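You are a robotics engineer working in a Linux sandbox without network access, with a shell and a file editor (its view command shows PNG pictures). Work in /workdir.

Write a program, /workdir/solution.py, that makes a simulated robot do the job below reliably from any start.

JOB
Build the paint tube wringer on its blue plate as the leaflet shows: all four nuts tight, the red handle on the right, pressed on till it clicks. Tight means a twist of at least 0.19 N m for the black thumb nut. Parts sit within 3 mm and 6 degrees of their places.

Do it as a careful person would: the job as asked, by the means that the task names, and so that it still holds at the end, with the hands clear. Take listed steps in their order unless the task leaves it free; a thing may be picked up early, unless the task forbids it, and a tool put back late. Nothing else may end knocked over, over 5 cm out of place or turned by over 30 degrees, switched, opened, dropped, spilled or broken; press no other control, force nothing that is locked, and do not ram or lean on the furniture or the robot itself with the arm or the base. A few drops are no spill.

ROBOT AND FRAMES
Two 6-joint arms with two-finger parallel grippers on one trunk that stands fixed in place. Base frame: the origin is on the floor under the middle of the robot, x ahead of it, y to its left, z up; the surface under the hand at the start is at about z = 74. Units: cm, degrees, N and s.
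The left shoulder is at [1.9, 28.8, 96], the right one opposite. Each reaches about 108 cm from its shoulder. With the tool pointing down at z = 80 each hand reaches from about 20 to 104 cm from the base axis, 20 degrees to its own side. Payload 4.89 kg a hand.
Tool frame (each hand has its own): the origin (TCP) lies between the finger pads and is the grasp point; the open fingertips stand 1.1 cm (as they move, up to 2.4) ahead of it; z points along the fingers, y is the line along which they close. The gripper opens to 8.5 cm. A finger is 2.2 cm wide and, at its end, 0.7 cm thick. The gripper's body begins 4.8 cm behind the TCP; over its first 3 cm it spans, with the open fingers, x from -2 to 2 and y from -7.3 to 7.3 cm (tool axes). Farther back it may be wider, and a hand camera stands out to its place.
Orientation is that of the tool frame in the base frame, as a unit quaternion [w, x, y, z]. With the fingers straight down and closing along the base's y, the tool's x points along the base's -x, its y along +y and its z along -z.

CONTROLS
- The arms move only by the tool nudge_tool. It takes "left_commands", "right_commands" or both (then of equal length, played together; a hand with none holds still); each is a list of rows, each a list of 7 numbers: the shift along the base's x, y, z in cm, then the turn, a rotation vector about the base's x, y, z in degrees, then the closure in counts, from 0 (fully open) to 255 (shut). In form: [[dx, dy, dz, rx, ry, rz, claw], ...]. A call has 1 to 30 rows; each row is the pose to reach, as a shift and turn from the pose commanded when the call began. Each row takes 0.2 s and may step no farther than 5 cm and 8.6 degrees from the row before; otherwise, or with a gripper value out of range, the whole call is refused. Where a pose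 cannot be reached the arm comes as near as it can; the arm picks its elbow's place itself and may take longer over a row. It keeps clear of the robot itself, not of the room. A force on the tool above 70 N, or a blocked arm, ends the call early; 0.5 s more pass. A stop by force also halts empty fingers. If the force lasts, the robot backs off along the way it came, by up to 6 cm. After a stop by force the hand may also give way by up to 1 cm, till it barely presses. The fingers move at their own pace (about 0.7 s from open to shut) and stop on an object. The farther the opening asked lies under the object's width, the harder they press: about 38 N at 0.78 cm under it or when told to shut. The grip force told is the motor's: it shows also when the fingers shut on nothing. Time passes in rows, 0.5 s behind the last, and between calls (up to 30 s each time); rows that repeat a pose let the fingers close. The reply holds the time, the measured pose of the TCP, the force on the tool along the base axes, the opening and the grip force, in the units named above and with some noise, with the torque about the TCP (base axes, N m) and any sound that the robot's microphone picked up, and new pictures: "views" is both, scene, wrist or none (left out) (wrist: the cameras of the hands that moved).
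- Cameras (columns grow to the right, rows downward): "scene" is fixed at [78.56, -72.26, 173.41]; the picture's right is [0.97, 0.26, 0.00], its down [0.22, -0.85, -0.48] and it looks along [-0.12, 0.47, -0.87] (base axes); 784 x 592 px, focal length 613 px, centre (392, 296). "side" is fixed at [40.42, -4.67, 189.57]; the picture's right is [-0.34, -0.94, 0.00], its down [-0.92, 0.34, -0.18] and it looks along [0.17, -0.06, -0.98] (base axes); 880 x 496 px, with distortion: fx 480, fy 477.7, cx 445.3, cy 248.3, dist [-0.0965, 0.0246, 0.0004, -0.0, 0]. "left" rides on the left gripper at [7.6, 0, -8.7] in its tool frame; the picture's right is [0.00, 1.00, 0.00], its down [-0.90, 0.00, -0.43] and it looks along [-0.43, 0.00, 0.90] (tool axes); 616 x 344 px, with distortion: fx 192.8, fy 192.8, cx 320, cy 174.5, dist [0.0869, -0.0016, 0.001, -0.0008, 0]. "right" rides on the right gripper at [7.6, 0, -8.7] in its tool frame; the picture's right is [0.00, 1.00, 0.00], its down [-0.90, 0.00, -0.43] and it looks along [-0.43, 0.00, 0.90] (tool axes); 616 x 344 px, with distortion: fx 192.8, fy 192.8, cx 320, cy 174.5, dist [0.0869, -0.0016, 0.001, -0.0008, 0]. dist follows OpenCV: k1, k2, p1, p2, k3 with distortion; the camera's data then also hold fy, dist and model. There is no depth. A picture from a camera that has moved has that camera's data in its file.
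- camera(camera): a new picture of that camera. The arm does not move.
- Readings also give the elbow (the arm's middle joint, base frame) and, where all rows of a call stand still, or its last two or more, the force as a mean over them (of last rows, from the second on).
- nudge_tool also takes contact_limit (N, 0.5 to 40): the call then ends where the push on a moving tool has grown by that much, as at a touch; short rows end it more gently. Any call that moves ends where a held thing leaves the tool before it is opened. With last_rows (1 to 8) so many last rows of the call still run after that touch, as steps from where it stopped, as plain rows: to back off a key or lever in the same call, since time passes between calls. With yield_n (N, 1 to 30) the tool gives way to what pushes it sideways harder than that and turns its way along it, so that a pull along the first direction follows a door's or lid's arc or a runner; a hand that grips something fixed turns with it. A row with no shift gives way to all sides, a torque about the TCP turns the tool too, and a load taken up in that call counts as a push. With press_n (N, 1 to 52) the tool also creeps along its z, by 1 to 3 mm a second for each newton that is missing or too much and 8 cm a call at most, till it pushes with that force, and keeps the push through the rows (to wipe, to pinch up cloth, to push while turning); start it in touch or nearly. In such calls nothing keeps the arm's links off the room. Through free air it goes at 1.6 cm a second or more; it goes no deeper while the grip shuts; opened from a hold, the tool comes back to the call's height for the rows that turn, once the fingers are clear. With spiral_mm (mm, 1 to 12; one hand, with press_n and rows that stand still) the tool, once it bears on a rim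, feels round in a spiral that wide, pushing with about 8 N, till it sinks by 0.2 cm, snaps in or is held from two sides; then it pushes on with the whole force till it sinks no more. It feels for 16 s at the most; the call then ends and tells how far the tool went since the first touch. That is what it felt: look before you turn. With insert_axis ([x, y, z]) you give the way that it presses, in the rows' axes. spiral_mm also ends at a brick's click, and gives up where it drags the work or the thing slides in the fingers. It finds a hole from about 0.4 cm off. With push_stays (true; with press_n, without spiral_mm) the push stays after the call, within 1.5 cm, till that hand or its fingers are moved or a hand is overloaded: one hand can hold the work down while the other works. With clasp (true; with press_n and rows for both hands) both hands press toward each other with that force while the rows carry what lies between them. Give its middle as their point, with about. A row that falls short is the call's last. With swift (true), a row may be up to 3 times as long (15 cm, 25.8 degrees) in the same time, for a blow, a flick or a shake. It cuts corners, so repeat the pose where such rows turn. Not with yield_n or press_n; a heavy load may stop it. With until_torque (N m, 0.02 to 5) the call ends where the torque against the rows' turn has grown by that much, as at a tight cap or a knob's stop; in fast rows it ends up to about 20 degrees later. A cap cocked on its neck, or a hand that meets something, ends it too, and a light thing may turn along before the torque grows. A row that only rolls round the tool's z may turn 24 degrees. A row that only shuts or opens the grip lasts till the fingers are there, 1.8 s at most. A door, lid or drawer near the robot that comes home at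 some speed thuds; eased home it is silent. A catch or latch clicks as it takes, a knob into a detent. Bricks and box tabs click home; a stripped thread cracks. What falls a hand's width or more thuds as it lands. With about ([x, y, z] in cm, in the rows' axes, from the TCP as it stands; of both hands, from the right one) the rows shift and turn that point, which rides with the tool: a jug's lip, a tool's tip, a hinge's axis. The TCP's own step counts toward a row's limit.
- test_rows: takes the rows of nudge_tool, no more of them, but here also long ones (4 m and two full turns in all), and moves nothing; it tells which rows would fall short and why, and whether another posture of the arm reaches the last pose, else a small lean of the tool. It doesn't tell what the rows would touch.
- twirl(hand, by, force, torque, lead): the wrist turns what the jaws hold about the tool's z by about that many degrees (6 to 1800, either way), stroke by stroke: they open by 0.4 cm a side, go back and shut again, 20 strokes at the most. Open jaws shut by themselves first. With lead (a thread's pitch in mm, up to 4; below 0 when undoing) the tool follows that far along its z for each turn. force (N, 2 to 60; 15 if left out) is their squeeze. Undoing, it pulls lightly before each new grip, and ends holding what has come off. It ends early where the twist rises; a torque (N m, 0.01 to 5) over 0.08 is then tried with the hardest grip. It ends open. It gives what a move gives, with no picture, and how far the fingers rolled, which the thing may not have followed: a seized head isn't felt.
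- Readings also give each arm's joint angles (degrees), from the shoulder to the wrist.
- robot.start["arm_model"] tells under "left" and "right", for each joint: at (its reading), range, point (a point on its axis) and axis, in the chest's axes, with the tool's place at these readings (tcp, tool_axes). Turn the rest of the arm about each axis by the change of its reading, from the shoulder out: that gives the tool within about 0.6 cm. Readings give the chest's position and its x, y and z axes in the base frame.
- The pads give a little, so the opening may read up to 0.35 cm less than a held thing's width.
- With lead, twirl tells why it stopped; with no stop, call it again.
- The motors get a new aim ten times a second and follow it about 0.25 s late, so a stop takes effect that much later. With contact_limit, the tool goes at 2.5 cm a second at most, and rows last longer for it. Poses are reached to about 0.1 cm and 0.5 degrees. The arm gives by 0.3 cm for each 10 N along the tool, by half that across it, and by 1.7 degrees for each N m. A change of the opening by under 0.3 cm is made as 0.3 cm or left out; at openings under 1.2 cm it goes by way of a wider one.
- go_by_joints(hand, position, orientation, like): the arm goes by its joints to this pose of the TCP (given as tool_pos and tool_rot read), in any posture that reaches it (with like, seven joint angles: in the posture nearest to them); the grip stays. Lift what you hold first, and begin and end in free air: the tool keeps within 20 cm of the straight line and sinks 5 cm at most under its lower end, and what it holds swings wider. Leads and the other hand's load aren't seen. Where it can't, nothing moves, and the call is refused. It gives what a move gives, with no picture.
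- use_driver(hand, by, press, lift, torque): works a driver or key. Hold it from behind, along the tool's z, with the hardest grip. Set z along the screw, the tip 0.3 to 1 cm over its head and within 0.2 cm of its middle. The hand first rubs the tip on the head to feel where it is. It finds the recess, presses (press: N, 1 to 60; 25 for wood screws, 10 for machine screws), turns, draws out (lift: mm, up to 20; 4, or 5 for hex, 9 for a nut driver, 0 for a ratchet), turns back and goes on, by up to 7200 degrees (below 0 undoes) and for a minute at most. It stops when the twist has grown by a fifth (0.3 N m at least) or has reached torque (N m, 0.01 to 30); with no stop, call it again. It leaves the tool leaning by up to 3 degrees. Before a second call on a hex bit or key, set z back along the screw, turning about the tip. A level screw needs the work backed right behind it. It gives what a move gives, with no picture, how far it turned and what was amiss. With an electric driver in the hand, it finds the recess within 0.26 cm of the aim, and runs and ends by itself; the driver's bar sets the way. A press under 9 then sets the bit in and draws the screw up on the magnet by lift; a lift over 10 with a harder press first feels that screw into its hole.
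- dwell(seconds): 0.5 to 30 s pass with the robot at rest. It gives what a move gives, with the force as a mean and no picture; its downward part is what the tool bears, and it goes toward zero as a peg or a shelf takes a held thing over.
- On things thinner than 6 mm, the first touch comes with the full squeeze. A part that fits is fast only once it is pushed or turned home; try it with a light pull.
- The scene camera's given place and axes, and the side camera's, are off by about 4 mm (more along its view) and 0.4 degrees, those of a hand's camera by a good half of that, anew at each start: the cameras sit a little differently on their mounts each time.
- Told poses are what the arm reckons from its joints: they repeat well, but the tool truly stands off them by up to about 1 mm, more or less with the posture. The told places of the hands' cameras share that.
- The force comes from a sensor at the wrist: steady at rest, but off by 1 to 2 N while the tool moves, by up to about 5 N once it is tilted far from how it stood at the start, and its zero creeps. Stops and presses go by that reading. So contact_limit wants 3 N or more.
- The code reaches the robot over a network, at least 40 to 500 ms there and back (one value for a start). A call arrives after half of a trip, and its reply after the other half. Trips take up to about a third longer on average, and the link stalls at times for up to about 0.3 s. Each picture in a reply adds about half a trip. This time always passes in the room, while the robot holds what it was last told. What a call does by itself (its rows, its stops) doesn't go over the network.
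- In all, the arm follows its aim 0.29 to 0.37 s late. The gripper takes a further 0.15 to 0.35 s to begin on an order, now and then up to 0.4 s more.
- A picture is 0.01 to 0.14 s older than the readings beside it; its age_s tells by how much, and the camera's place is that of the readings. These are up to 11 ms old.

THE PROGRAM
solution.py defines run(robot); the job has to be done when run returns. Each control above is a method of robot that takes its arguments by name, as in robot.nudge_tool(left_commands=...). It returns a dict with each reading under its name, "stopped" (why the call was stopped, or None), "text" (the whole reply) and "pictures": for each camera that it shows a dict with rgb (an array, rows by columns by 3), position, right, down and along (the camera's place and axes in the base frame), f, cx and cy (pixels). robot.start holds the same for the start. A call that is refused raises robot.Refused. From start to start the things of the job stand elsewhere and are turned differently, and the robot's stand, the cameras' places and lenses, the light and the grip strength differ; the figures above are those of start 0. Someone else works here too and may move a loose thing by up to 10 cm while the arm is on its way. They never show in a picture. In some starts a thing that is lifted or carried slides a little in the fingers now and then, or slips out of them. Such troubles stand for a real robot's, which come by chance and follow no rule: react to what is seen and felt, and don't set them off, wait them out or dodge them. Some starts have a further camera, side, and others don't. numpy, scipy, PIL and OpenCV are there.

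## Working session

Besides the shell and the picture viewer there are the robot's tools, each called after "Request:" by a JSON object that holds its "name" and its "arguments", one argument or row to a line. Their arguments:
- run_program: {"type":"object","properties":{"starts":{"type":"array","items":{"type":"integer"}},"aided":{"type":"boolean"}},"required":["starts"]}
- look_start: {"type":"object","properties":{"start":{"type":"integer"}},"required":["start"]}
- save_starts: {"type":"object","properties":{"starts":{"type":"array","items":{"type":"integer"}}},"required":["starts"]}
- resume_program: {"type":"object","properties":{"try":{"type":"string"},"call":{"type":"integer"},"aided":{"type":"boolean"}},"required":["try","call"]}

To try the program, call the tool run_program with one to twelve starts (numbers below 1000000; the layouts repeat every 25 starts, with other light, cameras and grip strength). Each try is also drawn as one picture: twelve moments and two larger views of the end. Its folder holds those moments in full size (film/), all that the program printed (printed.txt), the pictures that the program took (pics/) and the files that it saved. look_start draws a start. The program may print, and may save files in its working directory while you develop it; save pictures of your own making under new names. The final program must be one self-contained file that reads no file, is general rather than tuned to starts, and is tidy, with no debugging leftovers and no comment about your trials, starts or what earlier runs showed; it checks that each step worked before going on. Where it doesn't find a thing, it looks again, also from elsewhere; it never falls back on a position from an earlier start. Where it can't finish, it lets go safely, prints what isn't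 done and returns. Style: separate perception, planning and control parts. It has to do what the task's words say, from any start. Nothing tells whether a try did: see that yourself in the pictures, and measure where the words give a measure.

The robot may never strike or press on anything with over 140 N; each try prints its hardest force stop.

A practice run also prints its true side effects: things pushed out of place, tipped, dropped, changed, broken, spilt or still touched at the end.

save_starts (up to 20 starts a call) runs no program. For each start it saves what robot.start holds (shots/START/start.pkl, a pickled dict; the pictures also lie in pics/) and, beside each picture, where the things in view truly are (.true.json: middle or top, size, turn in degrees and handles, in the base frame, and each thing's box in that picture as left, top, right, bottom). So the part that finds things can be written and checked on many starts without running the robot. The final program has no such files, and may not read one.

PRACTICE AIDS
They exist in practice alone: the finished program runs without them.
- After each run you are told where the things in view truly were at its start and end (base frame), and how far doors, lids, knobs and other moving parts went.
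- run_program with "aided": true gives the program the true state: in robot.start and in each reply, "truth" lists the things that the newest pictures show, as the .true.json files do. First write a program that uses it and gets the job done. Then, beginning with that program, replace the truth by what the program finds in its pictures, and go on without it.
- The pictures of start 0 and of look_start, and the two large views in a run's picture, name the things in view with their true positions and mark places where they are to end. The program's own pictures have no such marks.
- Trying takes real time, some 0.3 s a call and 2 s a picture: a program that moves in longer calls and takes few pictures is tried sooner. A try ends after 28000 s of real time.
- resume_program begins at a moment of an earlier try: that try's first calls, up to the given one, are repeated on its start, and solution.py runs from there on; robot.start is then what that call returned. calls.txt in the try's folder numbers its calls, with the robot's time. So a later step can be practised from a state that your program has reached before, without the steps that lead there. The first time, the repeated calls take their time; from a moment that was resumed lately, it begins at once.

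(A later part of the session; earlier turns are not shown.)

```bash
cd /workdir && wc -l src/*.py && ls dev runs
```

```text
  207 src/a_geometry.py
  267 src/b_parts.py
  702 src/c_perception.py
  394 src/d_planning.py
  593 src/e_control.py
 2163 total
dev:
build.py
cam.py
ctl.py
ed.py
exp1.py
exp2.py
fit2.py
fit3.py
fit4.py
fit5.py
fitplate.py
lint.py
log.py
mont.py
replay.py
sab.py
slides.py
slips.py
sol.py
src_014
src_018
t_close.py
t_floor.py
t_lean.py
t_plan.py
t_survey.py
t_tumble.py
tools.py
tr.sh
track.py
vis0.py
x_torque.py
x_torque2.py

runs:
003_start0
004_start0
005_start2
006_start2
007_start25
007_start26
007_start28
007_start29
007_start30
007_start32
007_start35
007_start38
007_start40
007_start44
007_start47
007_start48
008_start0
008_start51
008_start53
009_start51
009_start53
009_start54
009_start55
009_start56
009_start57
009_start58
009_start59
009_start60
009_start61
009_start62
009_start63
010_start51
011_start57
011_start58
011_start60
011_start64
011_start65
011_start66
011_start67
011_start68
012_start57
012_start58
012_start60
012_start66
012_start68
012_start69
012_start70
012_start71
012_start72
012_start73
012_start74
012_start75
013_start76
013_start77
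013_start78
013_start79
013_start80
013_start81
013_start82
013_start83
014_start84
014_start85
014_start86
014_start87
014_start88
014_start89
014_start90
014_start91
014_start92
014_start93
014_start94
014_start95
015_start84
016_start84
017_start90
018_start100
018_start101
018_start102
018_start77
018_start78
018_start82
018_start96
018_start97
018_start98
018_start99
019_start102
019_start103
019_start104
019_start105
019_start106
019_start107
019_start108
019_start109
019_start82
019_start97
020_start104
020_start110
020_start111
020_start112
020_start113
020_start114
020_start115
020_start116
020_start117
020_start118
```

```bash
cd /workdir && cat src/a_geometry.py src/b_parts.py
```

```text
"""Builds the paint tube wringer on its blue plate, in the order of its leaflet.

The hands' cameras survey the table, are calibrated on the plate and measure each part by fitting
its model to their pictures. The right hand fits the parts by touch. A part that lies awkwardly is
first laid down handier, one that is moved or slips is looked for again, and each step is checked
before the next begins.

Sections: geometry, the parts, perception, planning, control.
"""

import copy
import itertools
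from dataclasses import dataclass, replace
from functools import cached_property, lru_cache

import cv2
import numpy as np
from scipy.spatial import ConvexHull
from scipy.spatial.transform import Rotation


# ======================================================================================
# Geometry (cm, degrees; a pose is a 4 x 4 matrix)
# ======================================================================================

X, Y, Z = np.eye(3)


def pose(position=(0, 0, 0), rotation=np.eye(3)):
    matrix = np.eye(4)
    matrix[:3, :3], matrix[:3, 3] = rotation, position
    return matrix


def turn(vector):
    """Rotation matrix of a rotation vector in degrees."""
    return cv2.Rodrigues(np.radians(np.asarray(vector, float)))[0]


def turn_vector(rotation):
    return Rotation.from_matrix(rotation).as_rotvec(degrees=True)


def turn_between(a, b):
    cosine = ((a[:3, :3] * b[:3, :3]).sum() - 1) / 2
    return np.degrees(np.arccos(np.clip(cosine, -1, 1)))


def swing(start, end):
    """The least rotation that takes one direction to another."""
    return turn(unit(np.cross(start, end)) * angle_between(start, end))


def inverse(matrix):
    return pose(-matrix[:3, :3].T @ matrix[:3, 3], matrix[:3, :3].T)


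def apply(matrix, points):
    return np.asarray(points, float) @ matrix[:3, :3].T + matrix[:3, 3]


def shifted(matrix, shift):
    return pose(matrix[:3, 3] + shift, matrix[:3, :3])


def nudged(matrix, step):
    """The pose shifted by step[:3] and turned about its own origin by step[3:]."""
    return pose(matrix[:3, 3] + step[:3], turn(step[3:]) @ matrix[:3, :3])


def unit(vectors):
    vectors = np.asarray(vectors, float)
    return vectors / (np.linalg.norm(vectors, axis=-1, keepdims=True) + 1e-12)


def angle_between(a, b):
    return np.degrees(np.arccos(np.clip(unit(a) @ unit(b), -1, 1)))


def heading(direction):
    return np.degrees(np.arctan2(direction[1], direction[0]))


def wrapped(angle, period=360):
    return (angle + period / 2) % period - period / 2


def box(x, y, z):
    """Corners of a box; a number stands for a range centred on zero."""
    ranges = [(-r / 2, r / 2) if np.isscalar(r) else r for r in (x, y, z)]
    return np.array(list(itertools.product(*ranges)), float)


def prism(outline, axis, low, high):
    """Corners of a convex outline drawn out along an axis (0, 1 or 2)."""
    return np.vstack([np.insert(np.array(outline, float), axis, level, 1) for level in (low, high)])


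def circle(radius, centre=(0, 0), sides=24):
    angles = np.arange(sides) * 2 * np.pi / sides
    return radius * np.c_[np.cos(angles), np.sin(angles)] + centre


def spokes_round(axis):
    """Unit vectors all round an axis."""
    first = unit(np.cross(axis, (0.3, 0.5, 0.7)))
    return circle(1, sides=20) @ np.array([first, np.cross(axis, first)])


def cylinder(radius, axis, low, high, centre=(0, 0), sides=24):
    return prism(circle(radius, centre, sides), axis, low, high)


class Solid:
    """A union of convex pieces, with points sampled along the edges that a picture shows.

    holes are (centre, normal, radius) of circles that lie in the solid's faces.
    """

    SHARP = np.cos(np.radians(35))

    def __init__(self, pieces, holes=(), spacing=0.14):
        self.pieces = [np.asarray(piece, float) for piece in pieces]
        self.holes = [(np.array(c, float), np.array(n, float), r) for c, n, r in holes]
        self.spacing = spacing
        self.hulls = [ConvexHull(piece) for piece in self.pieces]
        self.planes = [np.unique(hull.equations.round(7), axis=0) for hull in self.hulls]
        self.corners = np.vstack(self.pieces)
        self.radius = np.linalg.norm(self.corners, axis=1).max()

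    @cached_property
    def edges(self):
        """Rows of point, tangent, the normals of the two faces, and whether it is sharp."""
        samples = np.vstack([self._edge_samples(hull) for hull in self.hulls])
        samples = samples[self._is_real_edge(samples)]
        return np.vstack([samples] + [self._hole_samples(*hole) for hole in self.holes])

    @cached_property
    def probes(self):
        """Points on the corners and edges, thinned out, to test for collisions with."""
        points = np.vstack([self.corners, self.edges[:, :3]])
        return points[np.unique(np.round(points / 0.3), axis=0, return_index=True)[1]]

    def _edge_samples(self, hull):
        samples = []
        for face, neighbours in enumerate(hull.neighbors):
            for corner, other in enumerate(neighbours):
                left, right = hull.equations[[face, other], :3]
                if other < face or left @ right > 0.9999:
                    continue
                a, b = hull.points[np.delete(hull.simplices[face], corner)]
                count = max(1, round(np.linalg.norm(b - a) / self.spacing))
                for share in (np.arange(count) + 0.5) / count:
                    samples.append([*(a + share * (b - a)), *unit(b - a), *left, *right,
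                                    left @ right < self.SHARP])
        return np.array(samples)

    def _is_real_edge(self, samples):
        """False where an edge is buried in another piece or runs through a flat face."""
        angles = (np.arange(24) + 0.5) * np.pi / 12
        u, v = samples[:, 6:9], np.cross(samples[:, 3:6], samples[:, 6:9])
        ring = samples[:, None, :3] + 0.01 * (
            np.cos(angles)[:, None] * u[:, None] + np.sin(angles)[:, None] * v[:, None])
        filled = (self.distance(ring) < 0).sum(1)
        return np.where(samples[:, 12] > 0, (abs(filled - 12) > 1) & (filled < 22), filled <= 12)

    @staticmethod
    def _hole_samples(centre, normal, radius):
        spokes = spokes_round(normal)
        normals = np.tile(normal, (len(spokes), 1))
        return np.c_[centre + radius * spokes, np.cross(normal, spokes), normals, normals,
                     np.ones(len(spokes))]

    def placed(self, place):
        return [apply(place, piece) for piece in self.pieces]

    def distance(self, points):
        """A lower bound of the distance to the solid; negative inside it."""
        return np.min([(points @ p[:, :3].T + p[:, 3]).max(-1) for p in self.planes], axis=0)

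    def gap(self, points, far):
        """The least distance of any of the points, or `far` if none is nearer."""
        low, high = self.corners.min(0) - far, self.corners.max(0) + far
        near = points[((points > low) & (points < high)).all(1)]
        return min(far, self.distance(near).min()) if len(near) else far

    def hides(self, points, eye):
        """Which of the points the solid hides from the eye (all in the solid's frame)."""
        hidden = np.zeros(len(points), bool)
        for planes in self.planes:
            start = points @ planes[:, :3].T + planes[:, 3] + 0.012
            slope = (eye - points) @ planes[:, :3].T
            crossing = -start / np.where(abs(slope) < 1e-9, 1e-9, slope)
            enter = np.where(slope <= -1e-9, crossing, 0).max(1)
            leave = np.where(slope > -1e-9, crossing, 1).min(1)
            hidden |= np.maximum(enter, 0) < np.minimum(leave, 1)
        return hidden

    def visible_edges(self, eye):
        """Points and tangents of the edge samples that are seen from the eye."""
        points, tangents, left, right, sharp = np.split(self.edges, (3, 6, 9, 12), axis=1)
        sight = unit(eye - points)
        left, right = (sight * left).sum(1), (sight * right).sum(1)
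        facing = np.where(sharp[:, 0] > 0, np.maximum(left, right) > 0.03, left * right < 0)
        index = np.flatnonzero(facing)
        index = index[~self.hides(points[index], eye)]
        return points[index], tangents[index]


# ======================================================================================
# The parts, the leaflet's steps and the gripper
#
# A part's frame has its origin in the part's middle and lies as in the finished wringer:
# x away from the robot, y along the rollers to the left, z up.
# ======================================================================================

TABLE = 74.0
SIDES = (-1, 1)
HALF_TURNS = [turn(180 * axis) for axis in (X, Y, Z)]

PLATE_TOP, CHEEK_TOP, STUD_TOP = 0.8, 7.1, 9.5
ROLLER_X, STUD_SPREAD, CHEEK_Y = 1.0, 2.6, 5.3
STUDS = [(ROLLER_X + a * STUD_SPREAD, b * CHEEK_Y) for a in (1, -1) for b in (1, -1)]


def plate_solid(stud_foot):
    ramp = [(-5.56, 0.7), (-5.56, 0.85), (-1.59, 3.6), (-1.03, 3.6), (-1.03, 0.7)]
    bolts = [cylinder(0.533, 2, 0.7, 1.1, (4.9 * a, 7.9 * b), 6) for a in SIDES for b in SIDES]
    studs = [cylinder(0.3, 2, stud_foot, STUD_TOP, centre) for centre in STUDS]
    return Solid([box(11.97, 17.96, (0, PLATE_TOP)), prism(ramp, 1, -3.4, 3.4)] + bolts + studs,
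                 spacing=0.2)


def board_solid():
    rails = [box((1.2 * side, 2.0 * side), (0.9, 9.6), (0.7, 1.6)) for side in SIDES]
    return Solid([box(10.0, 20.8, (0, 0.8))] + rails, spacing=0.4)


def cradle_solid():
    forks = [box((1.8 * a, 3.8 * a), (4.9 * b, 5.7 * b), (0.7, 3.0)) for a in SIDES for b in SIDES]
    return Solid([box(9.6, 12.6, (0, 0.8))] + forks, spacing=0.4)


def cheek_solid():
    posts = [box((1.02 * side, 3.8 * side), 1.6, 6.3) for side in SIDES]
    holes = [((STUD_SPREAD * a, 0, 3.15 * b), b * Z, 0.33) for a in SIDES for b in SIDES]
    return Solid(posts + [box(2.2, 1.6, (-3.15, -2.35))], holes)


def block_solid(height, groove_below, groove_above):
    core = (0.45 * groove_below - height / 2, height / 2 - 0.45 * groove_above)
    pieces = [box(1.1, 2.4, core)]
    for side in SIDES:
        pieces.append(box((0.5 * side, 0.97 * side), 2.4, height))
        pieces += [box((0.9 * side, 1.4 * side), (0.85 * end, 1.2 * end), height) for end in SIDES]
    return Solid(pieces, spacing=0.1)


def bar_solid():
    holes = [((STUD_SPREAD * a, 0, 0.5 * b), b * Z, 0.34) for a in SIDES for b in SIDES]
    return Solid([box(7.6, 1.6, 1.0)], holes)


def roller_solid(splined):
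    pieces = [cylinder(1.15, 1, -3.9, 3.9), cylinder(0.5, 1, -6.7, 6.7)]
    return Solid(pieces + [cylinder(0.42, 1, -8.4, -6.6)] * splined)


def nut_solid():
    head, boss = cylinder(1.16, 2, -0.23, 0.65, sides=48), cylinder(0.65, 2, -0.65, -0.2)
    return Solid([head, boss], [(0.65 * side * Z, side * Z, 0.28) for side in SIDES])


def handle_solid():
    """The mouth of its bore lies at y = 2.2."""
    hub = np.vstack([cylinder(0.9, 1, 0.5, 2.2), cylinder(0.4, 1, -0.4, 0.5)])
    wing = np.array([(0, -0.1), (1.48, 0.9), (2.88, 0.22), (2.87, -2.12), (1.28, -2.18),
                     (0, -1.18)])
    wings = [prism(wing * (side, 1), 2, -0.33, 0.33) for side in SIDES]
    return Solid([hub] + wings, [((0, 2.2, 0), Y, 0.42)], spacing=0.1)


@dataclass(eq=False)
class Site:
    """Where a part can be pinched: a point, the line of closing and the width there.

    The line may turn about `axis` by the angles in `rolls`.
    """

    point: tuple
    across: np.ndarray
    width: float
    axis: np.ndarray = None
    rolls: tuple = (0,)
    thin: bool = False  # whether a finger may pass over the part's edge when the line is turned
    keep_off: float = 0.0  # how far from the point the fingertips have to stay

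    def extra_depth(self, roll):
        sag = self.thin * self.width / 2 * abs(np.sin(np.radians(roll)))
        return max(sag - 0.2, 0) - self.keep_off


@dataclass(eq=False)
class Kind:
    """A kind of thing. It goes into its seat by its first site."""

    name: str
    colour: str
    solid: Solid
    symmetries: list = ()
    sites: list = ()
    round_about: np.ndarray = None
    count: int = 1
    depth: float = 0.0  # how far the fingertips reach past the first site
    stored_at: float = 0.0  # how high above the table it is kept
    mouth: float = 0.0  # how high above the table its origin is when it begins to go in
    short: float = 0.0  # how far above its seat it stops while the fingers hold it
    leans: tuple = ()  # tilts at which it can be laid down, so that it stays or rights itself
    hop: float = 0.0  # how far above the table it may be let go

    @property
    def shallowest(self):
        """The least depth at which the fingertips still hold it."""
        return 0.35 - min(self.height(np.eye(3)), 0.8) if self.round_about is None else 0.1

    def height(self, rotation):
        """How high its origin lies when it rests on a level surface, turned so."""
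        return -(self.solid.corners @ rotation[2, :3]).min()

    @cached_property
    def rests(self):
        """The ways it can lie on a table, from upright to upside down."""
        ways = [np.eye(3), *(turn(90 * axis) for axis in (X, -X, Y, -Y)), HALF_TURNS[1]]
        highest = min(3.3, 2.2 * self.height(ways[0]))
        return sorted((way for way in ways if self.height(way) <= highest), key=self.tilt)

    @cached_property
    def lays(self):
        """The ways it can be put on a table, the best first."""
        leaning = [turn(tilt * axis) for tilt in self.leans for axis in (X, -X, Y, -Y)]
        return sorted(self.rests + leaning, key=self.tilt)

    def alike(self, place):
        """The poses that look the same as this one."""
        return [place] + [place @ pose(rotation=symmetry) for symmetry in self.symmetries]

    def tilt(self, place):
        """By how much a thing turned so leans from upright."""
        ups = [twin[2, :3] for twin in self.alike(pose(rotation=place[:3, :3]))]
        if self.round_about is None:
            return min(angle_between(up, Z) for up in ups)
        wanted = angle_between(Z, self.round_about)
        return min(abs(angle_between(up, self.round_about) - wanted) for up in ups)

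    def levelled(self, place, within):
        """The pose swung onto the way of resting that it is within some degrees of, if any."""
        if self.round_about is None:
            aims = [(axis * np.sign(axis[2]), Z) for axis in place[:3, :3].T]
        else:
            axis = place[:3, :3] @ self.round_about
            aims = [(axis, unit(axis * (1, 1, 0))), (axis, Z * np.sign(axis[2]))]
        now, aim = min(aims, key=lambda pair: angle_between(*pair))
        if angle_between(now, aim) < within:
            return pose(place[:3, 3], swing(now, aim) @ place[:3, :3])
        return None


def block_sites(height):
    return [Site((0, 0, 0), Y, 2.4), Site((0, 0, 0), X, 2.8), Site((0, 0, 0), Z, height)]


PLATE = Kind("plate", "blue", plate_solid(stud_foot=0.7))
PLATE_MARKS = plate_solid(stud_foot=7.6)  # below their threads the studs mirror the plate
BOARD = Kind("board", "wood", board_solid())
CRADLE = Kind("cradle", "wood", cradle_solid(), HALF_TURNS[2:])

ALL_ROUND = range(-180, 180, 15)
ROLLER_SITES = [*(Site((0, along, 0), X, 2.3, Y, ALL_ROUND) for along in (0, -2.6, 2.6)),
                Site((0, 0, 0), Y, 7.8, keep_off=0.85)]
CHEEK_SITES = [Site((0, 0, 1.6), X, 7.6), Site((2.4, 0, 1.6), Y, 1.6), Site((2.4, 0, 0), Z, 6.3),
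               Site((2.41, 0, 0), X, 2.78), Site((2.4, 0, -1.6), Y, 1.6)]
BAR_SITES = [Site((0, 0, 0), X, 7.6)] + [Site((along, 0, 0), across, width) for along in (0, 2.6)
                                         for across, width in ((Y, 1.6), (Z, 1.0))]
NUT_SITES = [Site((0, 0, 0.2), Y, 2.4, Z, range(0, 90, 15)), Site((0, 0, 0), Z, 1.3)]
HANDLE_SITES = [Site((0, -0.9, 0), X, 5.78, Y, range(-15, 16, 3), thin=True),
                Site((0, 1.7, 0), X, 1.8, Y, ALL_ROUND), Site((2, -0.9, 0), Z, 0.66)]

CHEEK = Kind("cheek", "grey", cheek_solid(), HALF_TURNS[2:], CHEEK_SITES,
             count=2, depth=0.95, mouth=STUD_TOP + 3.15)
BRONZE = Kind("bronze block", "yellow", block_solid(1.5, False, True), HALF_TURNS[2:],
              block_sites(1.5), count=2, depth=0.5, mouth=CHEEK_TOP + 0.75)
SPACER = Kind("black spacer", "black", block_solid(2.5, True, True), HALF_TURNS,
              block_sites(2.5), count=2, depth=-0.1, mouth=CHEEK_TOP + 1.25)
WHITE = Kind("white block", "grey", block_solid(1.4, True, False), HALF_TURNS[2:],
             block_sites(1.4), count=2, mouth=CHEEK_TOP + 0.7, short=0.5)
SILVER = Kind("silver roller", "grey", roller_solid(False), HALF_TURNS[2:], ROLLER_SITES, Y,
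              depth=0.5, stored_at=1.55, mouth=CHEEK_TOP + 0.5, short=0.4)
GOLD = Kind("gold roller", "yellow", roller_solid(True), [], ROLLER_SITES, Y,
            depth=0.7, stored_at=1.55, mouth=CHEEK_TOP + 0.5)
BAR = Kind("red bar", "red", bar_solid(), HALF_TURNS, BAR_SITES,
           count=2, depth=0.3, stored_at=1.6, mouth=STUD_TOP + 0.5, hop=0.7)
NUT = Kind("thumb nut", "black", nut_solid(), [turn(90 * k * Z) for k in (1, 2, 3)], NUT_SITES, Z,
           count=4, depth=0.45, stored_at=0.3, mouth=STUD_TOP + 0.65, short=0.45,
           leans=(45,), hop=0.7)
HANDLE = Kind("red handle", "red", handle_solid(), HALF_TURNS[1:2], HANDLE_SITES,
              depth=0.6, stored_at=0.85)
PARTS = [CHEEK, BRONZE, SILVER, SPACER, GOLD, WHITE, BAR, NUT, HANDLE]


@dataclass(eq=False)
class Thing:
    kind: Kind
    place: np.ndarray
    score: float = 1.0  # how well the pictures bear it out, up to 1
    evidence: float = 0.0  # how much of them it explains, to compare its poses by

    @property
    def position(self):
        return self.place[:3, 3]

    @property
    def shape(self):
        return self.kind.solid, self.place

    @property
    def pieces(self):
        return self.kind.solid.placed(self.place)

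    def apart(self, point):
        return np.linalg.norm(self.position - point)


def leaflet_steps():
    """Each part and its seat in the plate's frame, in the leaflet's order."""
    def pair(kind, height):
        return [(kind, (ROLLER_X, side * CHEEK_Y, height)) for side in (1, -1)]

    return [*pair(CHEEK, 3.95), *pair(BRONZE, 2.35), (SILVER, (ROLLER_X, 0, 3.1)),
            *pair(SPACER, 4.35), (GOLD, (ROLLER_X, 0, 5.6)), *pair(WHITE, 6.3), *pair(BAR, 7.6),
            *[(NUT, (x, y, 8.75)) for x, y in STUDS], (HANDLE, (ROLLER_X, -9.1, 5.6))]


DOWN = np.diag([-1.0, 1.0, -1.0])
WIDEST = 8.5
CAMERA_MOUNT = pose((7.58, 0, -8.74), turn((0, -25.5, 0)) @ turn((0, 0, 90)))
WRIST = Solid([cylinder(4.3, 2, -29, -7.8, sides=8), box((3, 10), 4, (-13, -7.8)),
               box((-5.6, -3), 3.6, (-12.2, -8))], spacing=1.0)
WRIST_JOINTS = Solid([cylinder(4.5, 1, -5.5, 10, sides=8), cylinder(4.5, 0, -5.5, 19, (10, 0), 8)],
                     spacing=1.5)


def tip_ahead(opening):
    """How far the fingertips stand ahead of the TCP."""
    return np.sqrt(5.7 ** 2 - (opening / 2 - 0.55) ** 2) - 3.29


@lru_cache
def finger_solid(opening):
    """The fingers with their links, and the palm, in the tool's frame."""
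    tip = np.array([opening / 2, tip_ahead(opening)])
    knuckle, outer = circle(0.62, tip + (0.55, -5.15), 8), circle(0.62, tip + (2.55, -5.25), 8)
    outlines = [(1.1, tip + [(0, 0), (0.7, 0), (0.75, -3.75), (0, -3.75)]),
                (0.7, tip + [(0.6, -0.2), (1.12, -0.65), (1.2, -5), (0.6, -5)]),
                (1.95, np.vstack([knuckle, circle(0.7, (1.1, -8.0), 8)])),
                (1.35, np.vstack([knuckle, outer, circle(0.8, (6.9, -8.4), 8)]))]
    pieces = [prism(outline * (side, 1), 0, -half, half)
              for half, outline in outlines for side in SIDES]
    return Solid(pieces + [box(4.0, 5.0, (-9, -5.1))], spacing=0.5)


def pad_solid(opening):
    tip = tip_ahead(opening)
    return Solid([box(2.2, (side * opening / 2, side * (opening / 2 + 0.6)), (tip - 3.75, tip))
                  for side in SIDES])
```

```bash
cd /workdir && sed -n 1,420p src/c_perception.py
```

```text
# ======================================================================================
# Perception
# ======================================================================================

class View:
    """A picture with its camera; for a hand's camera also the tool's pose and opening."""

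    def __init__(self, picture, camera, tool=None, opening=None):
        self.picture, self.camera, self.tool, self.opening = picture, camera, tool, opening
        self.rgb = picture["rgb"]
        self.focal = np.array([picture["f"], picture.get("fy", picture["f"])])
        self.centre = np.array([picture["cx"], picture["cy"]])
        self.distortion = np.array(picture.get("dist", np.zeros(5)), float)
        self.size = np.array(self.rgb.shape[1::-1])

    @staticmethod
    def told_camera(picture):
        axes = np.column_stack([picture["right"], picture["down"], picture["along"]])
        return pose(picture["position"], Rotation.from_matrix(axes).as_matrix())

    @classmethod
    def from_hand(cls, picture, position, mount, opening):
        tool = pose(position, (cls.told_camera(picture) @ inverse(CAMERA_MOUNT))[:3, :3])
        return cls(picture, tool @ mount, tool, opening)

    def remounted(self, mount):
        """The same view, given a better estimate of the camera's place on its hand."""
        return View(self.picture, self.tool @ mount, self.tool, self.opening)

    @property
    def eye(self):
        return self.camera[:3, 3]

    def _distort(self, flat):
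        k1, k2, p1, p2, k3 = self.distortion
        x, y = flat[..., 0], flat[..., 1]
        r2 = x * x + y * y
        gain = 1 + r2 * (k1 + r2 * (k2 + r2 * k3)) + 2 * p1 * y + 2 * p2 * x
        return np.stack([x * gain + p2 * r2, y * gain + p1 * r2], -1)

    def pixels(self, local):
        """Where points given in the camera's frame show."""
        flat = local[..., :2] / np.maximum(local[..., 2:], 0.01)
        return self._distort(np.clip(flat, -2, 2)) * self.focal + self.centre

    def project(self, points):
        return self.pixels(apply(inverse(self.camera), points))

    def rays(self, pixels):
        flat = wanted = (np.asarray(pixels, float) - self.centre) / self.focal
        for _ in range(25):
            flat = flat + 0.7 * (wanted - self._distort(flat))
        return unit(np.insert(flat, 2, 1.0, axis=-1)) @ self.camera[:3, :3].T

    def at_height(self, pixels, height):
        rays = self.rays(pixels)
        return self.eye + rays * (height - self.eye[2]) / np.minimum(rays[..., 2:], -1e-3)

    def outline(self, pieces, margin=None):
        """A mask of the pixels that convex pieces cover, and the window that it stands for.

        The window is the whole picture or, with a margin, the pieces' surroundings.
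        """
        pixels = self.project(np.vstack(pieces))
        low, high = np.zeros(2, int), self.size
        if margin is not None:
            low = np.clip(pixels.min(0).astype(int) - margin, 0, self.size - 1)
            high = np.clip(pixels.max(0).astype(int) + margin + 2, low + 1, self.size)
        mask = np.zeros((high - low)[::-1], np.uint8)
        pixels = np.round((pixels - low) * 16).astype(np.int32)
        for piece in np.split(pixels, np.cumsum([len(piece) for piece in pieces[:-1]], dtype=int)):
            cv2.fillConvexPoly(mask, cv2.convexHull(piece), 1, shift=4)
        return mask, np.s_[low[1]:high[1], low[0]:high[0]]

    def scale(self, point):
        """Pixels per cm at a point."""
        return self.focal[0] / max((point - self.eye) @ self.camera[:3, 2], 1.0)

    @cached_property
    def smooth(self):
        return cv2.GaussianBlur(self.rgb.astype(np.float32), (0, 0), 0.6)

    @cached_property
    def hidden(self):
        """A mask of the pixels that the fingers cover."""
        if self.tool is None:
            return np.zeros(self.size[::-1], np.uint8)
        mask, _ = self.outline(finger_solid(round(self.opening, 1)).placed(self.tool))
        mask[-22:] = 1
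        return cv2.dilate(mask, np.ones((5, 5), np.uint8))

    @cached_property
    def colours(self):
        """For each colour, how well each pixel has it (0 to 1), judged against the green table."""
        log = np.log(self.smooth + 6)
        red, blue, light = log[..., 0] - log[..., 1], log[..., 2] - log[..., 1], log.mean(-1)
        free = self.hidden == 0
        table = free & (light > 4.2) & (abs(red + 0.12) < 0.17) & (abs(blue + 0.12) < 0.17)
        if table.sum() > 100:
            table &= red + blue < np.percentile((red + blue)[table], 5) + 0.06
            red, blue, light = (layer - np.median(layer[table]) for layer in (red, blue, light))
        plain = rise(red, 0.27, 0.2) * rise(red, -0.12, -0.05) * rise(abs(blue - 0.04), 0.22, 0.15)
        neutral = plain * rise(red + blue, 0.06, 0.12)
        dark = np.maximum(neutral * rise(light, -0.4, -0.55), plain * rise(light, -0.7, -0.9))
        maps = {
            "table": rise(np.hypot(red, blue), 0.07, 0.04) * rise(light, -0.9, -0.7),
            "grey": neutral * rise(light, -0.62, -0.45),
            "black": dark * rise(blue - red, 0.12, 0.06),
            "yellow": rise(blue, -0.33, -0.48) * rise(red, 0.1, 0.18),
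            "red": rise(red, 0.55, 0.75) * rise(blue, -0.45, -0.3),
            "wood": rise(red, 0.14, 0.22) * rise(blue, -0.06, -0.13),
            "blue": rise(blue - red, 0.12, 0.25),
        }
        return {name: (layer * free).astype(np.float32) for name, layer in maps.items()}

    def behind(self, things, height):
        """The view with those parts of the things hidden too that rise above a height."""
        pieces = [np.maximum(piece, (-np.inf, -np.inf, height))
                  for thing in things for piece in thing.pieces if piece[:, 2].max() > height]
        if not pieces:
            return self
        view = copy.copy(self)
        view.hidden = self.hidden | cv2.dilate(self.outline(pieces)[0], np.ones((3, 3)))
        view.colours = {name: layer * (view.hidden == 0) for name, layer in self.colours.items()}
        return view

    def shows(self, pixels, margin=4):
        """Which of these places lie in the picture and are not hidden."""
        inside = ((pixels >= margin) & (pixels < self.size - margin)).all(-1)
        return inside & (sample(self.hidden, pixels, cv2.INTER_NEAREST) == 0)

    def nearest_edges(self, pixels, normals, reach):
        """For each pixel, the offset to the best edge along its normal, and its strength."""
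        steps = np.arange(-reach - 1, reach + 1.01, 0.5)
        lines = pixels[:, None] + steps[:, None] * normals[:, None]
        along = normals[:, None, ::-1] * (1, -1)
        profile = sum(sample(self.smooth, lines + k * along, cv2.INTER_CUBIC) for k in (-1, 0, 1))
        slope = np.linalg.norm(profile[:, 2:] - profile[:, :-2], axis=-1) / 3
        before, here, after, steps = slope[:, :-2], slope[:, 1:-1], slope[:, 2:], steps[2:-2]
        peaks = (here >= before) & (here > after)
        merit = peaks * np.sqrt(here) * np.exp(-0.5 * (steps / (0.8 * reach)) ** 2)
        best = np.arange(len(pixels)), merit.argmax(1)
        bend = np.minimum(before[best] - 2 * here[best] + after[best], -1e-6)
        offsets = steps[best[1]] + np.clip(0.25 * (before[best] - after[best]) / bend, -0.5, 0.5)
        return offsets, here[best] * peaks[best]


def rise(values, start, end):
    return np.clip((values - start) / (end - start), 0, 1)


def sample(image, pixels, interpolation=cv2.INTER_LINEAR):
    """The image's values at an array of pixels."""
    shape = pixels.shape[:-1] + image.shape[2:]
    if pixels.size == 0:
        return np.zeros(shape, image.dtype)
    grid = pixels.reshape(len(pixels), -1, 2).astype(np.float32)
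    return cv2.remap(image, grid, None, interpolation).reshape(shape)


# ---- Fitting solids to the edges in pictures ----

FAINT_EDGE, CLEAR_EDGE = 5, 25


def seen_edges(view, solid, local):
    """The solid's edge points that the view shows, with their pixels and normals there.

    local is the solid's pose in the camera's frame.
    """
    points, tangents = solid.visible_edges(inverse(local)[:3, 3])
    pixels = view.pixels(apply(local, points))
    along = unit(view.pixels(apply(local, points + 0.01 * tangents)) - pixels)
    shown = view.shows(pixels)
    return points[shown], pixels[shown], along[shown, ::-1] * (1, -1)


def align(sightings, spread, reaches=(4, 2.5, 1.5, 1.5)):
    """The parameters that bring solids onto the edges in their pictures.

    sightings(parameters) lists the arguments of seen_edges for each solid and view; spread
    tells how far from zero each parameter is expected to be.
    """
    spread = np.asarray(spread, float)
    value = np.zeros(len(spread))
    for reach in reaches:
        trials = [sightings(value + 1e-3 * step) for step in np.eye(len(spread))]
        rows = []
        for index, (view, solid, local) in enumerate(sightings(value)):
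            points, pixels, normals = seen_edges(view, solid, local)
            if len(points):
                offsets, strength = view.nearest_edges(pixels, normals, reach)
                slopes = [((view.pixels(apply(trial[index][2], points)) - pixels) * normals).sum(1)
                          for trial in trials]
                weights = np.minimum(strength / CLEAR_EDGE, 1) * (strength > FAINT_EDGE)
                rows.append(np.c_[np.transpose(slopes) / 1e-3, offsets, weights])
        if not rows:
            break
        rows = np.vstack(rows)
        slopes, offsets, weights = rows[:, :-2], rows[:, -2], rows[:, -1]
        step = np.zeros(len(spread))
        for scale in np.geomspace(reach, 0.2 * reach, 8):
            trust = weights ** 2 / (1 + ((offsets - slopes @ step) / scale) ** 2)
            step = np.linalg.solve(slopes.T * trust @ slopes + np.diag(spread ** -2),
                                   slopes.T * trust @ offsets - value / spread ** 2)
        value = value + step
    return value


def fit(views, solid, place, spread, axes=np.eye(3), **options):
    """The solid's pose, refined; spread is given along and about the columns of axes."""
    def moved(step):
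        return nudged(place, np.r_[axes @ step[:3], axes @ step[3:]])

    def sightings(step):
        return [(view, solid, inverse(view.camera) @ moved(step)) for view in views]

    return moved(align(sightings, np.maximum(spread, 1e-5), **options))


def edge_hits(views, solid, place):
    """For each visible point of the solid's edges, how well it lies on an edge of the picture."""
    hits = [np.zeros(0)]
    for view in views:
        points, pixels, normals = seen_edges(view, solid, inverse(view.camera) @ place)
        if len(points):
            offsets, strength = view.nearest_edges(pixels, normals, 2)
            hits.append(np.exp(-0.5 * (offsets / 0.7) ** 2) * np.clip(strength / 12, 0, 1) ** 2)
    return np.concatenate(hits)


def pads_alone(views):
    """A view of the open fingers, with the changing table behind them averaged away."""
    rgb = np.mean([view.rgb for view in views], axis=0).astype(np.uint8)
    return View({**views[0].picture, "rgb": rgb}, np.eye(4)), pad_solid(views[0].opening)


def rough_mount(views):
    """The camera's place on its hand, from the finger pads alone."""
    view, pads = pads_alone(views)
    offsets = itertools.product((-0.3, 0, 0.3), (-0.3, 0, 0.3), (-1.2, -0.6, 0, 0.6, 1.2))
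    places = [fit([view], pads, inverse(CAMERA_MOUNT @ pose(offset)), [0.3, 0.3, 0.5, 0, 0, 0])
              for offset in offsets]
    return inverse(max(places, key=lambda place: edge_hits([view], pads, place).mean()))


def calibrate(views, mount, plate, doubt):
    """The camera's place on its hand and the plate's pose, refined on the plate and the pads.

    doubt tells how far off the plate may be along x, y and z and in its turn.
    """
    def unpack(values):
        return (mount @ pose(values[:3], turn(values[3:6])),
                nudged(plate, np.r_[values[6:9], 0, 0, values[9]]))

    def sightings(values):
        camera, place = unpack(values)
        return [(*pads, inverse(camera))] + [
            (view, PLATE_MARKS, inverse(view.tool @ camera) @ place) for view in views]

    pads = pads_alone(views)
    return unpack(align(sightings, [0.2] * 3 + [0.4] * 3 + list(doubt), (4, 3, 2, 1.5, 1.5)))


def calibrate_either_way(views, mount, plate):
    """The same for a roughly known plate, whose ramp may be on either side."""
    def evidence(found):
        return rated([view.remounted(found[0]) for view in views], PLATE, found[1]).evidence

    return max((calibrate(views, mount, plate @ pose(rotation=turn(yaw * Z)), (1, 1, 0.1, 3))
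                for yaw in (0, 180)), key=evidence)


# ---- Finding things by colour and outline ----

def patches(kind, place):
    """The colours by which a thing is known, each with the convex pieces that show it."""
    pieces = kind.solid.placed(place)
    if kind is CHEEK:  # its sides mirror the table
        return [("grey", [np.c_[p[:, :2], np.full(len(p), p[:, 2].max())] for p in pieces])]
    if kind is GOLD:
        ends = [cylinder(0.42, 1, *span, sides=8) for span in ((-8.4, -4.1), (4.1, 6.7))]
        return [("yellow", pieces[:1]), ("grey", [apply(place, end) for end in ends])]
    if kind in (PLATE, BOARD):
        return [(kind.colour, pieces[:1])]
    return [(kind.colour, pieces)]


def colour_match(view, kind, place, slide=0):
    """How well the view has the thing's colour within its outline and not around it (up to 1).

    The outline may slide by some cm; the thing's pose for the best match is given too.
    None stands for a thing that the view doesn't show.
    """
    scale = view.scale(place[:3, 3])
    ring, slide = int(np.clip(0.5 * scale, 2, 6)), int(slide * scale)
    total = area = shown = 0
    for colour, pieces in patches(kind, place):
        inside, window = view.outline(pieces, ring + slide)
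        if min(inside.shape) < 3:
            return None, place
        kernel = 2 * inside.astype(np.float32) - cv2.dilate(inside, np.ones((2 * ring + 1,) * 2))
        layer = cv2.copyMakeBorder(view.colours[colour][window], *[slide] * 4, cv2.BORDER_CONSTANT)
        total = total + cv2.matchTemplate(layer, kernel, cv2.TM_CCORR)
        area += inside.sum()
        shown += (inside > view.hidden[window]).sum()
    framed = abs(view.project(apply(place, kind.solid.corners)) / view.size - 0.5).max(1) < 0.5
    if shown < 0.5 * area or area < 12 or framed.mean() < 0.85:
        return None, place
    if slide:
        row, column = np.unravel_index(total.argmax(), total.shape)
        middle = np.vstack(patches(kind, place)[0][1]).mean(0)
        moved = view.at_height(view.project(middle) + (column - slide, row - slide), middle[2])
        place = shifted(place, moved - middle)
    return total.max() / shown, place


def blobs(view, kind, place):
    """Where the kind's colour shows in blobs that could be a thing lying as at place."""
    pieces = patches(kind, place)[0][1]
    middle = np.vstack(pieces).mean(0)
    size = cv2.contourArea(cv2.convexHull(np.vstack(pieces)[:, :2].astype(np.float32)))
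    mask = (view.colours[kind.colour] > 0.5).astype(np.uint8)
    _, _, stats, centres = cv2.connectedComponentsWithStats(mask)
    keep = np.flatnonzero(stats[1:, cv2.CC_STAT_AREA] >= 10) + 1
    points = view.at_height(centres[keep], middle[2])
    for point, area in zip(points, stats[keep, cv2.CC_STAT_AREA]):
        if in_work_area(point) and 0.15 < area / view.scale(point) ** 2 / size < 6:
            yield point


def in_work_area(point):
    return 33 < point[0] < 120 and -85 < point[1] < 55


def guesses(view, kind, rests, level, wanted):
    """Rough poses of things of a kind in one view, at places that `wanted` accepts."""
    half_turn = any(np.allclose(symmetry, HALF_TURNS[2]) for symmetry in kind.symmetries)
    step = np.clip(40 / kind.solid.radius, 6, 15)
    found = []
    for rest in rests:
        lying = pose((0, 0, level + kind.height(rest)), rest)
        yaws = np.arange(0, 180 if half_turn and abs(rest[2, 2]) > 0.9 else 360, step)
        if kind is NUT and abs(rest[2, 2]) > 0.9:
            yaws = [0]
        for point in filter(wanted, blobs(view, kind, lying)):
            slide = 3.0 if kind is CHEEK else 0.4 + 0.25 * kind.solid.radius
            tries = [colour_match(view, kind, pose((*point[:2], 0), turn(yaw * Z)) @ lying, slide)
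                     for yaw in yaws]
            scores = np.array([score or 0 for score, _ in tries])
            peaks = (scores >= np.roll(scores, 1)) & (scores >= np.roll(scores, -1))
            for index in sorted(np.flatnonzero(peaks), key=lambda i: -scores[i])[:4]:
                if scores[index] > max(0.3, scores.max() - 0.12):
                    found.append(Thing(kind, tries[index][1], scores[index]))
    return found


def colour_score(views, kind, place):
    return np.mean([colour_match(view, kind, place)[0] or 0 for view in views])


def best_views(views, thing, count=3):
    shown = [view for view in views if colour_match(view, thing.kind, thing.place)[0] is not None]
    return sorted(shown, key=lambda view: thing.apart(view.eye))[:count]


def edge_solid(kind):
    return PLATE_MARKS if kind is PLATE else kind.solid


def rated(views, kind, place):
    """The thing, scored by how well the views bear it out in colour and edges."""
    views = best_views(views, Thing(kind, place), len(views))
    if not views:
        return Thing(kind, place, 0.0, 0.0)
    colour = max(colour_score(views, kind, place), 0)
    hits = edge_hits(views, edge_solid(kind), place)
    return Thing(kind, place, np.sqrt(colour * hits.sum() / max(len(hits), 40)),
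                 np.sqrt(colour) * (hits - 0.35).sum())


def climb(views, kind, place, steps):
    """The pose, moved by such steps and parts of them to where the views have its colour best."""
    best = colour_score(views, kind, place)
    for share in (1, 1, 0.5, 0.25):
        for step in share * np.diag(steps)[np.flatnonzero(steps)]:
            for trial in (nudged(place, step), nudged(place, -step)):
                if (score := colour_score(views, kind, trial)) > best:
                    best, place = score, trial
                    break
    return place


def alike(a, b, distance, angle):
    """Whether two things lie so nearly the same way."""
    if a.kind is not b.kind or a.apart(b.position) > distance:
        return False
    axis = a.kind.round_about
    return any(angle > (turn_between(twin, b.place) if axis is None else
                        angle_between(twin[:3, :3] @ axis, b.place[:3, :3] @ axis))
               for twin in a.kind.alike(a.place))


def is_seated(thing, seat):
    """Whether a part that needs no screwing or pressing lies in its seat."""
    return seat.kind not in (NUT, HANDLE) and alike(thing, seat, 0.25, 6)


def overlap(a, b):
    """Whether two things cover much of each other, seen from above."""
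    hulls = [cv2.convexHull(apply(thing.place, thing.kind.solid.corners)[:, :2].astype(np.float32))
             for thing in (a, b)]
    return cv2.intersectConvexConvex(*hulls)[0] > 0.35 * min(map(cv2.contourArea, hulls))


def spot(views, kinds, table, wanted=in_work_area, tumbled=False):
    """Things of these kinds that the views show, the surest first."""
    rough = [(guess, view) for kind in kinds for view in views
```

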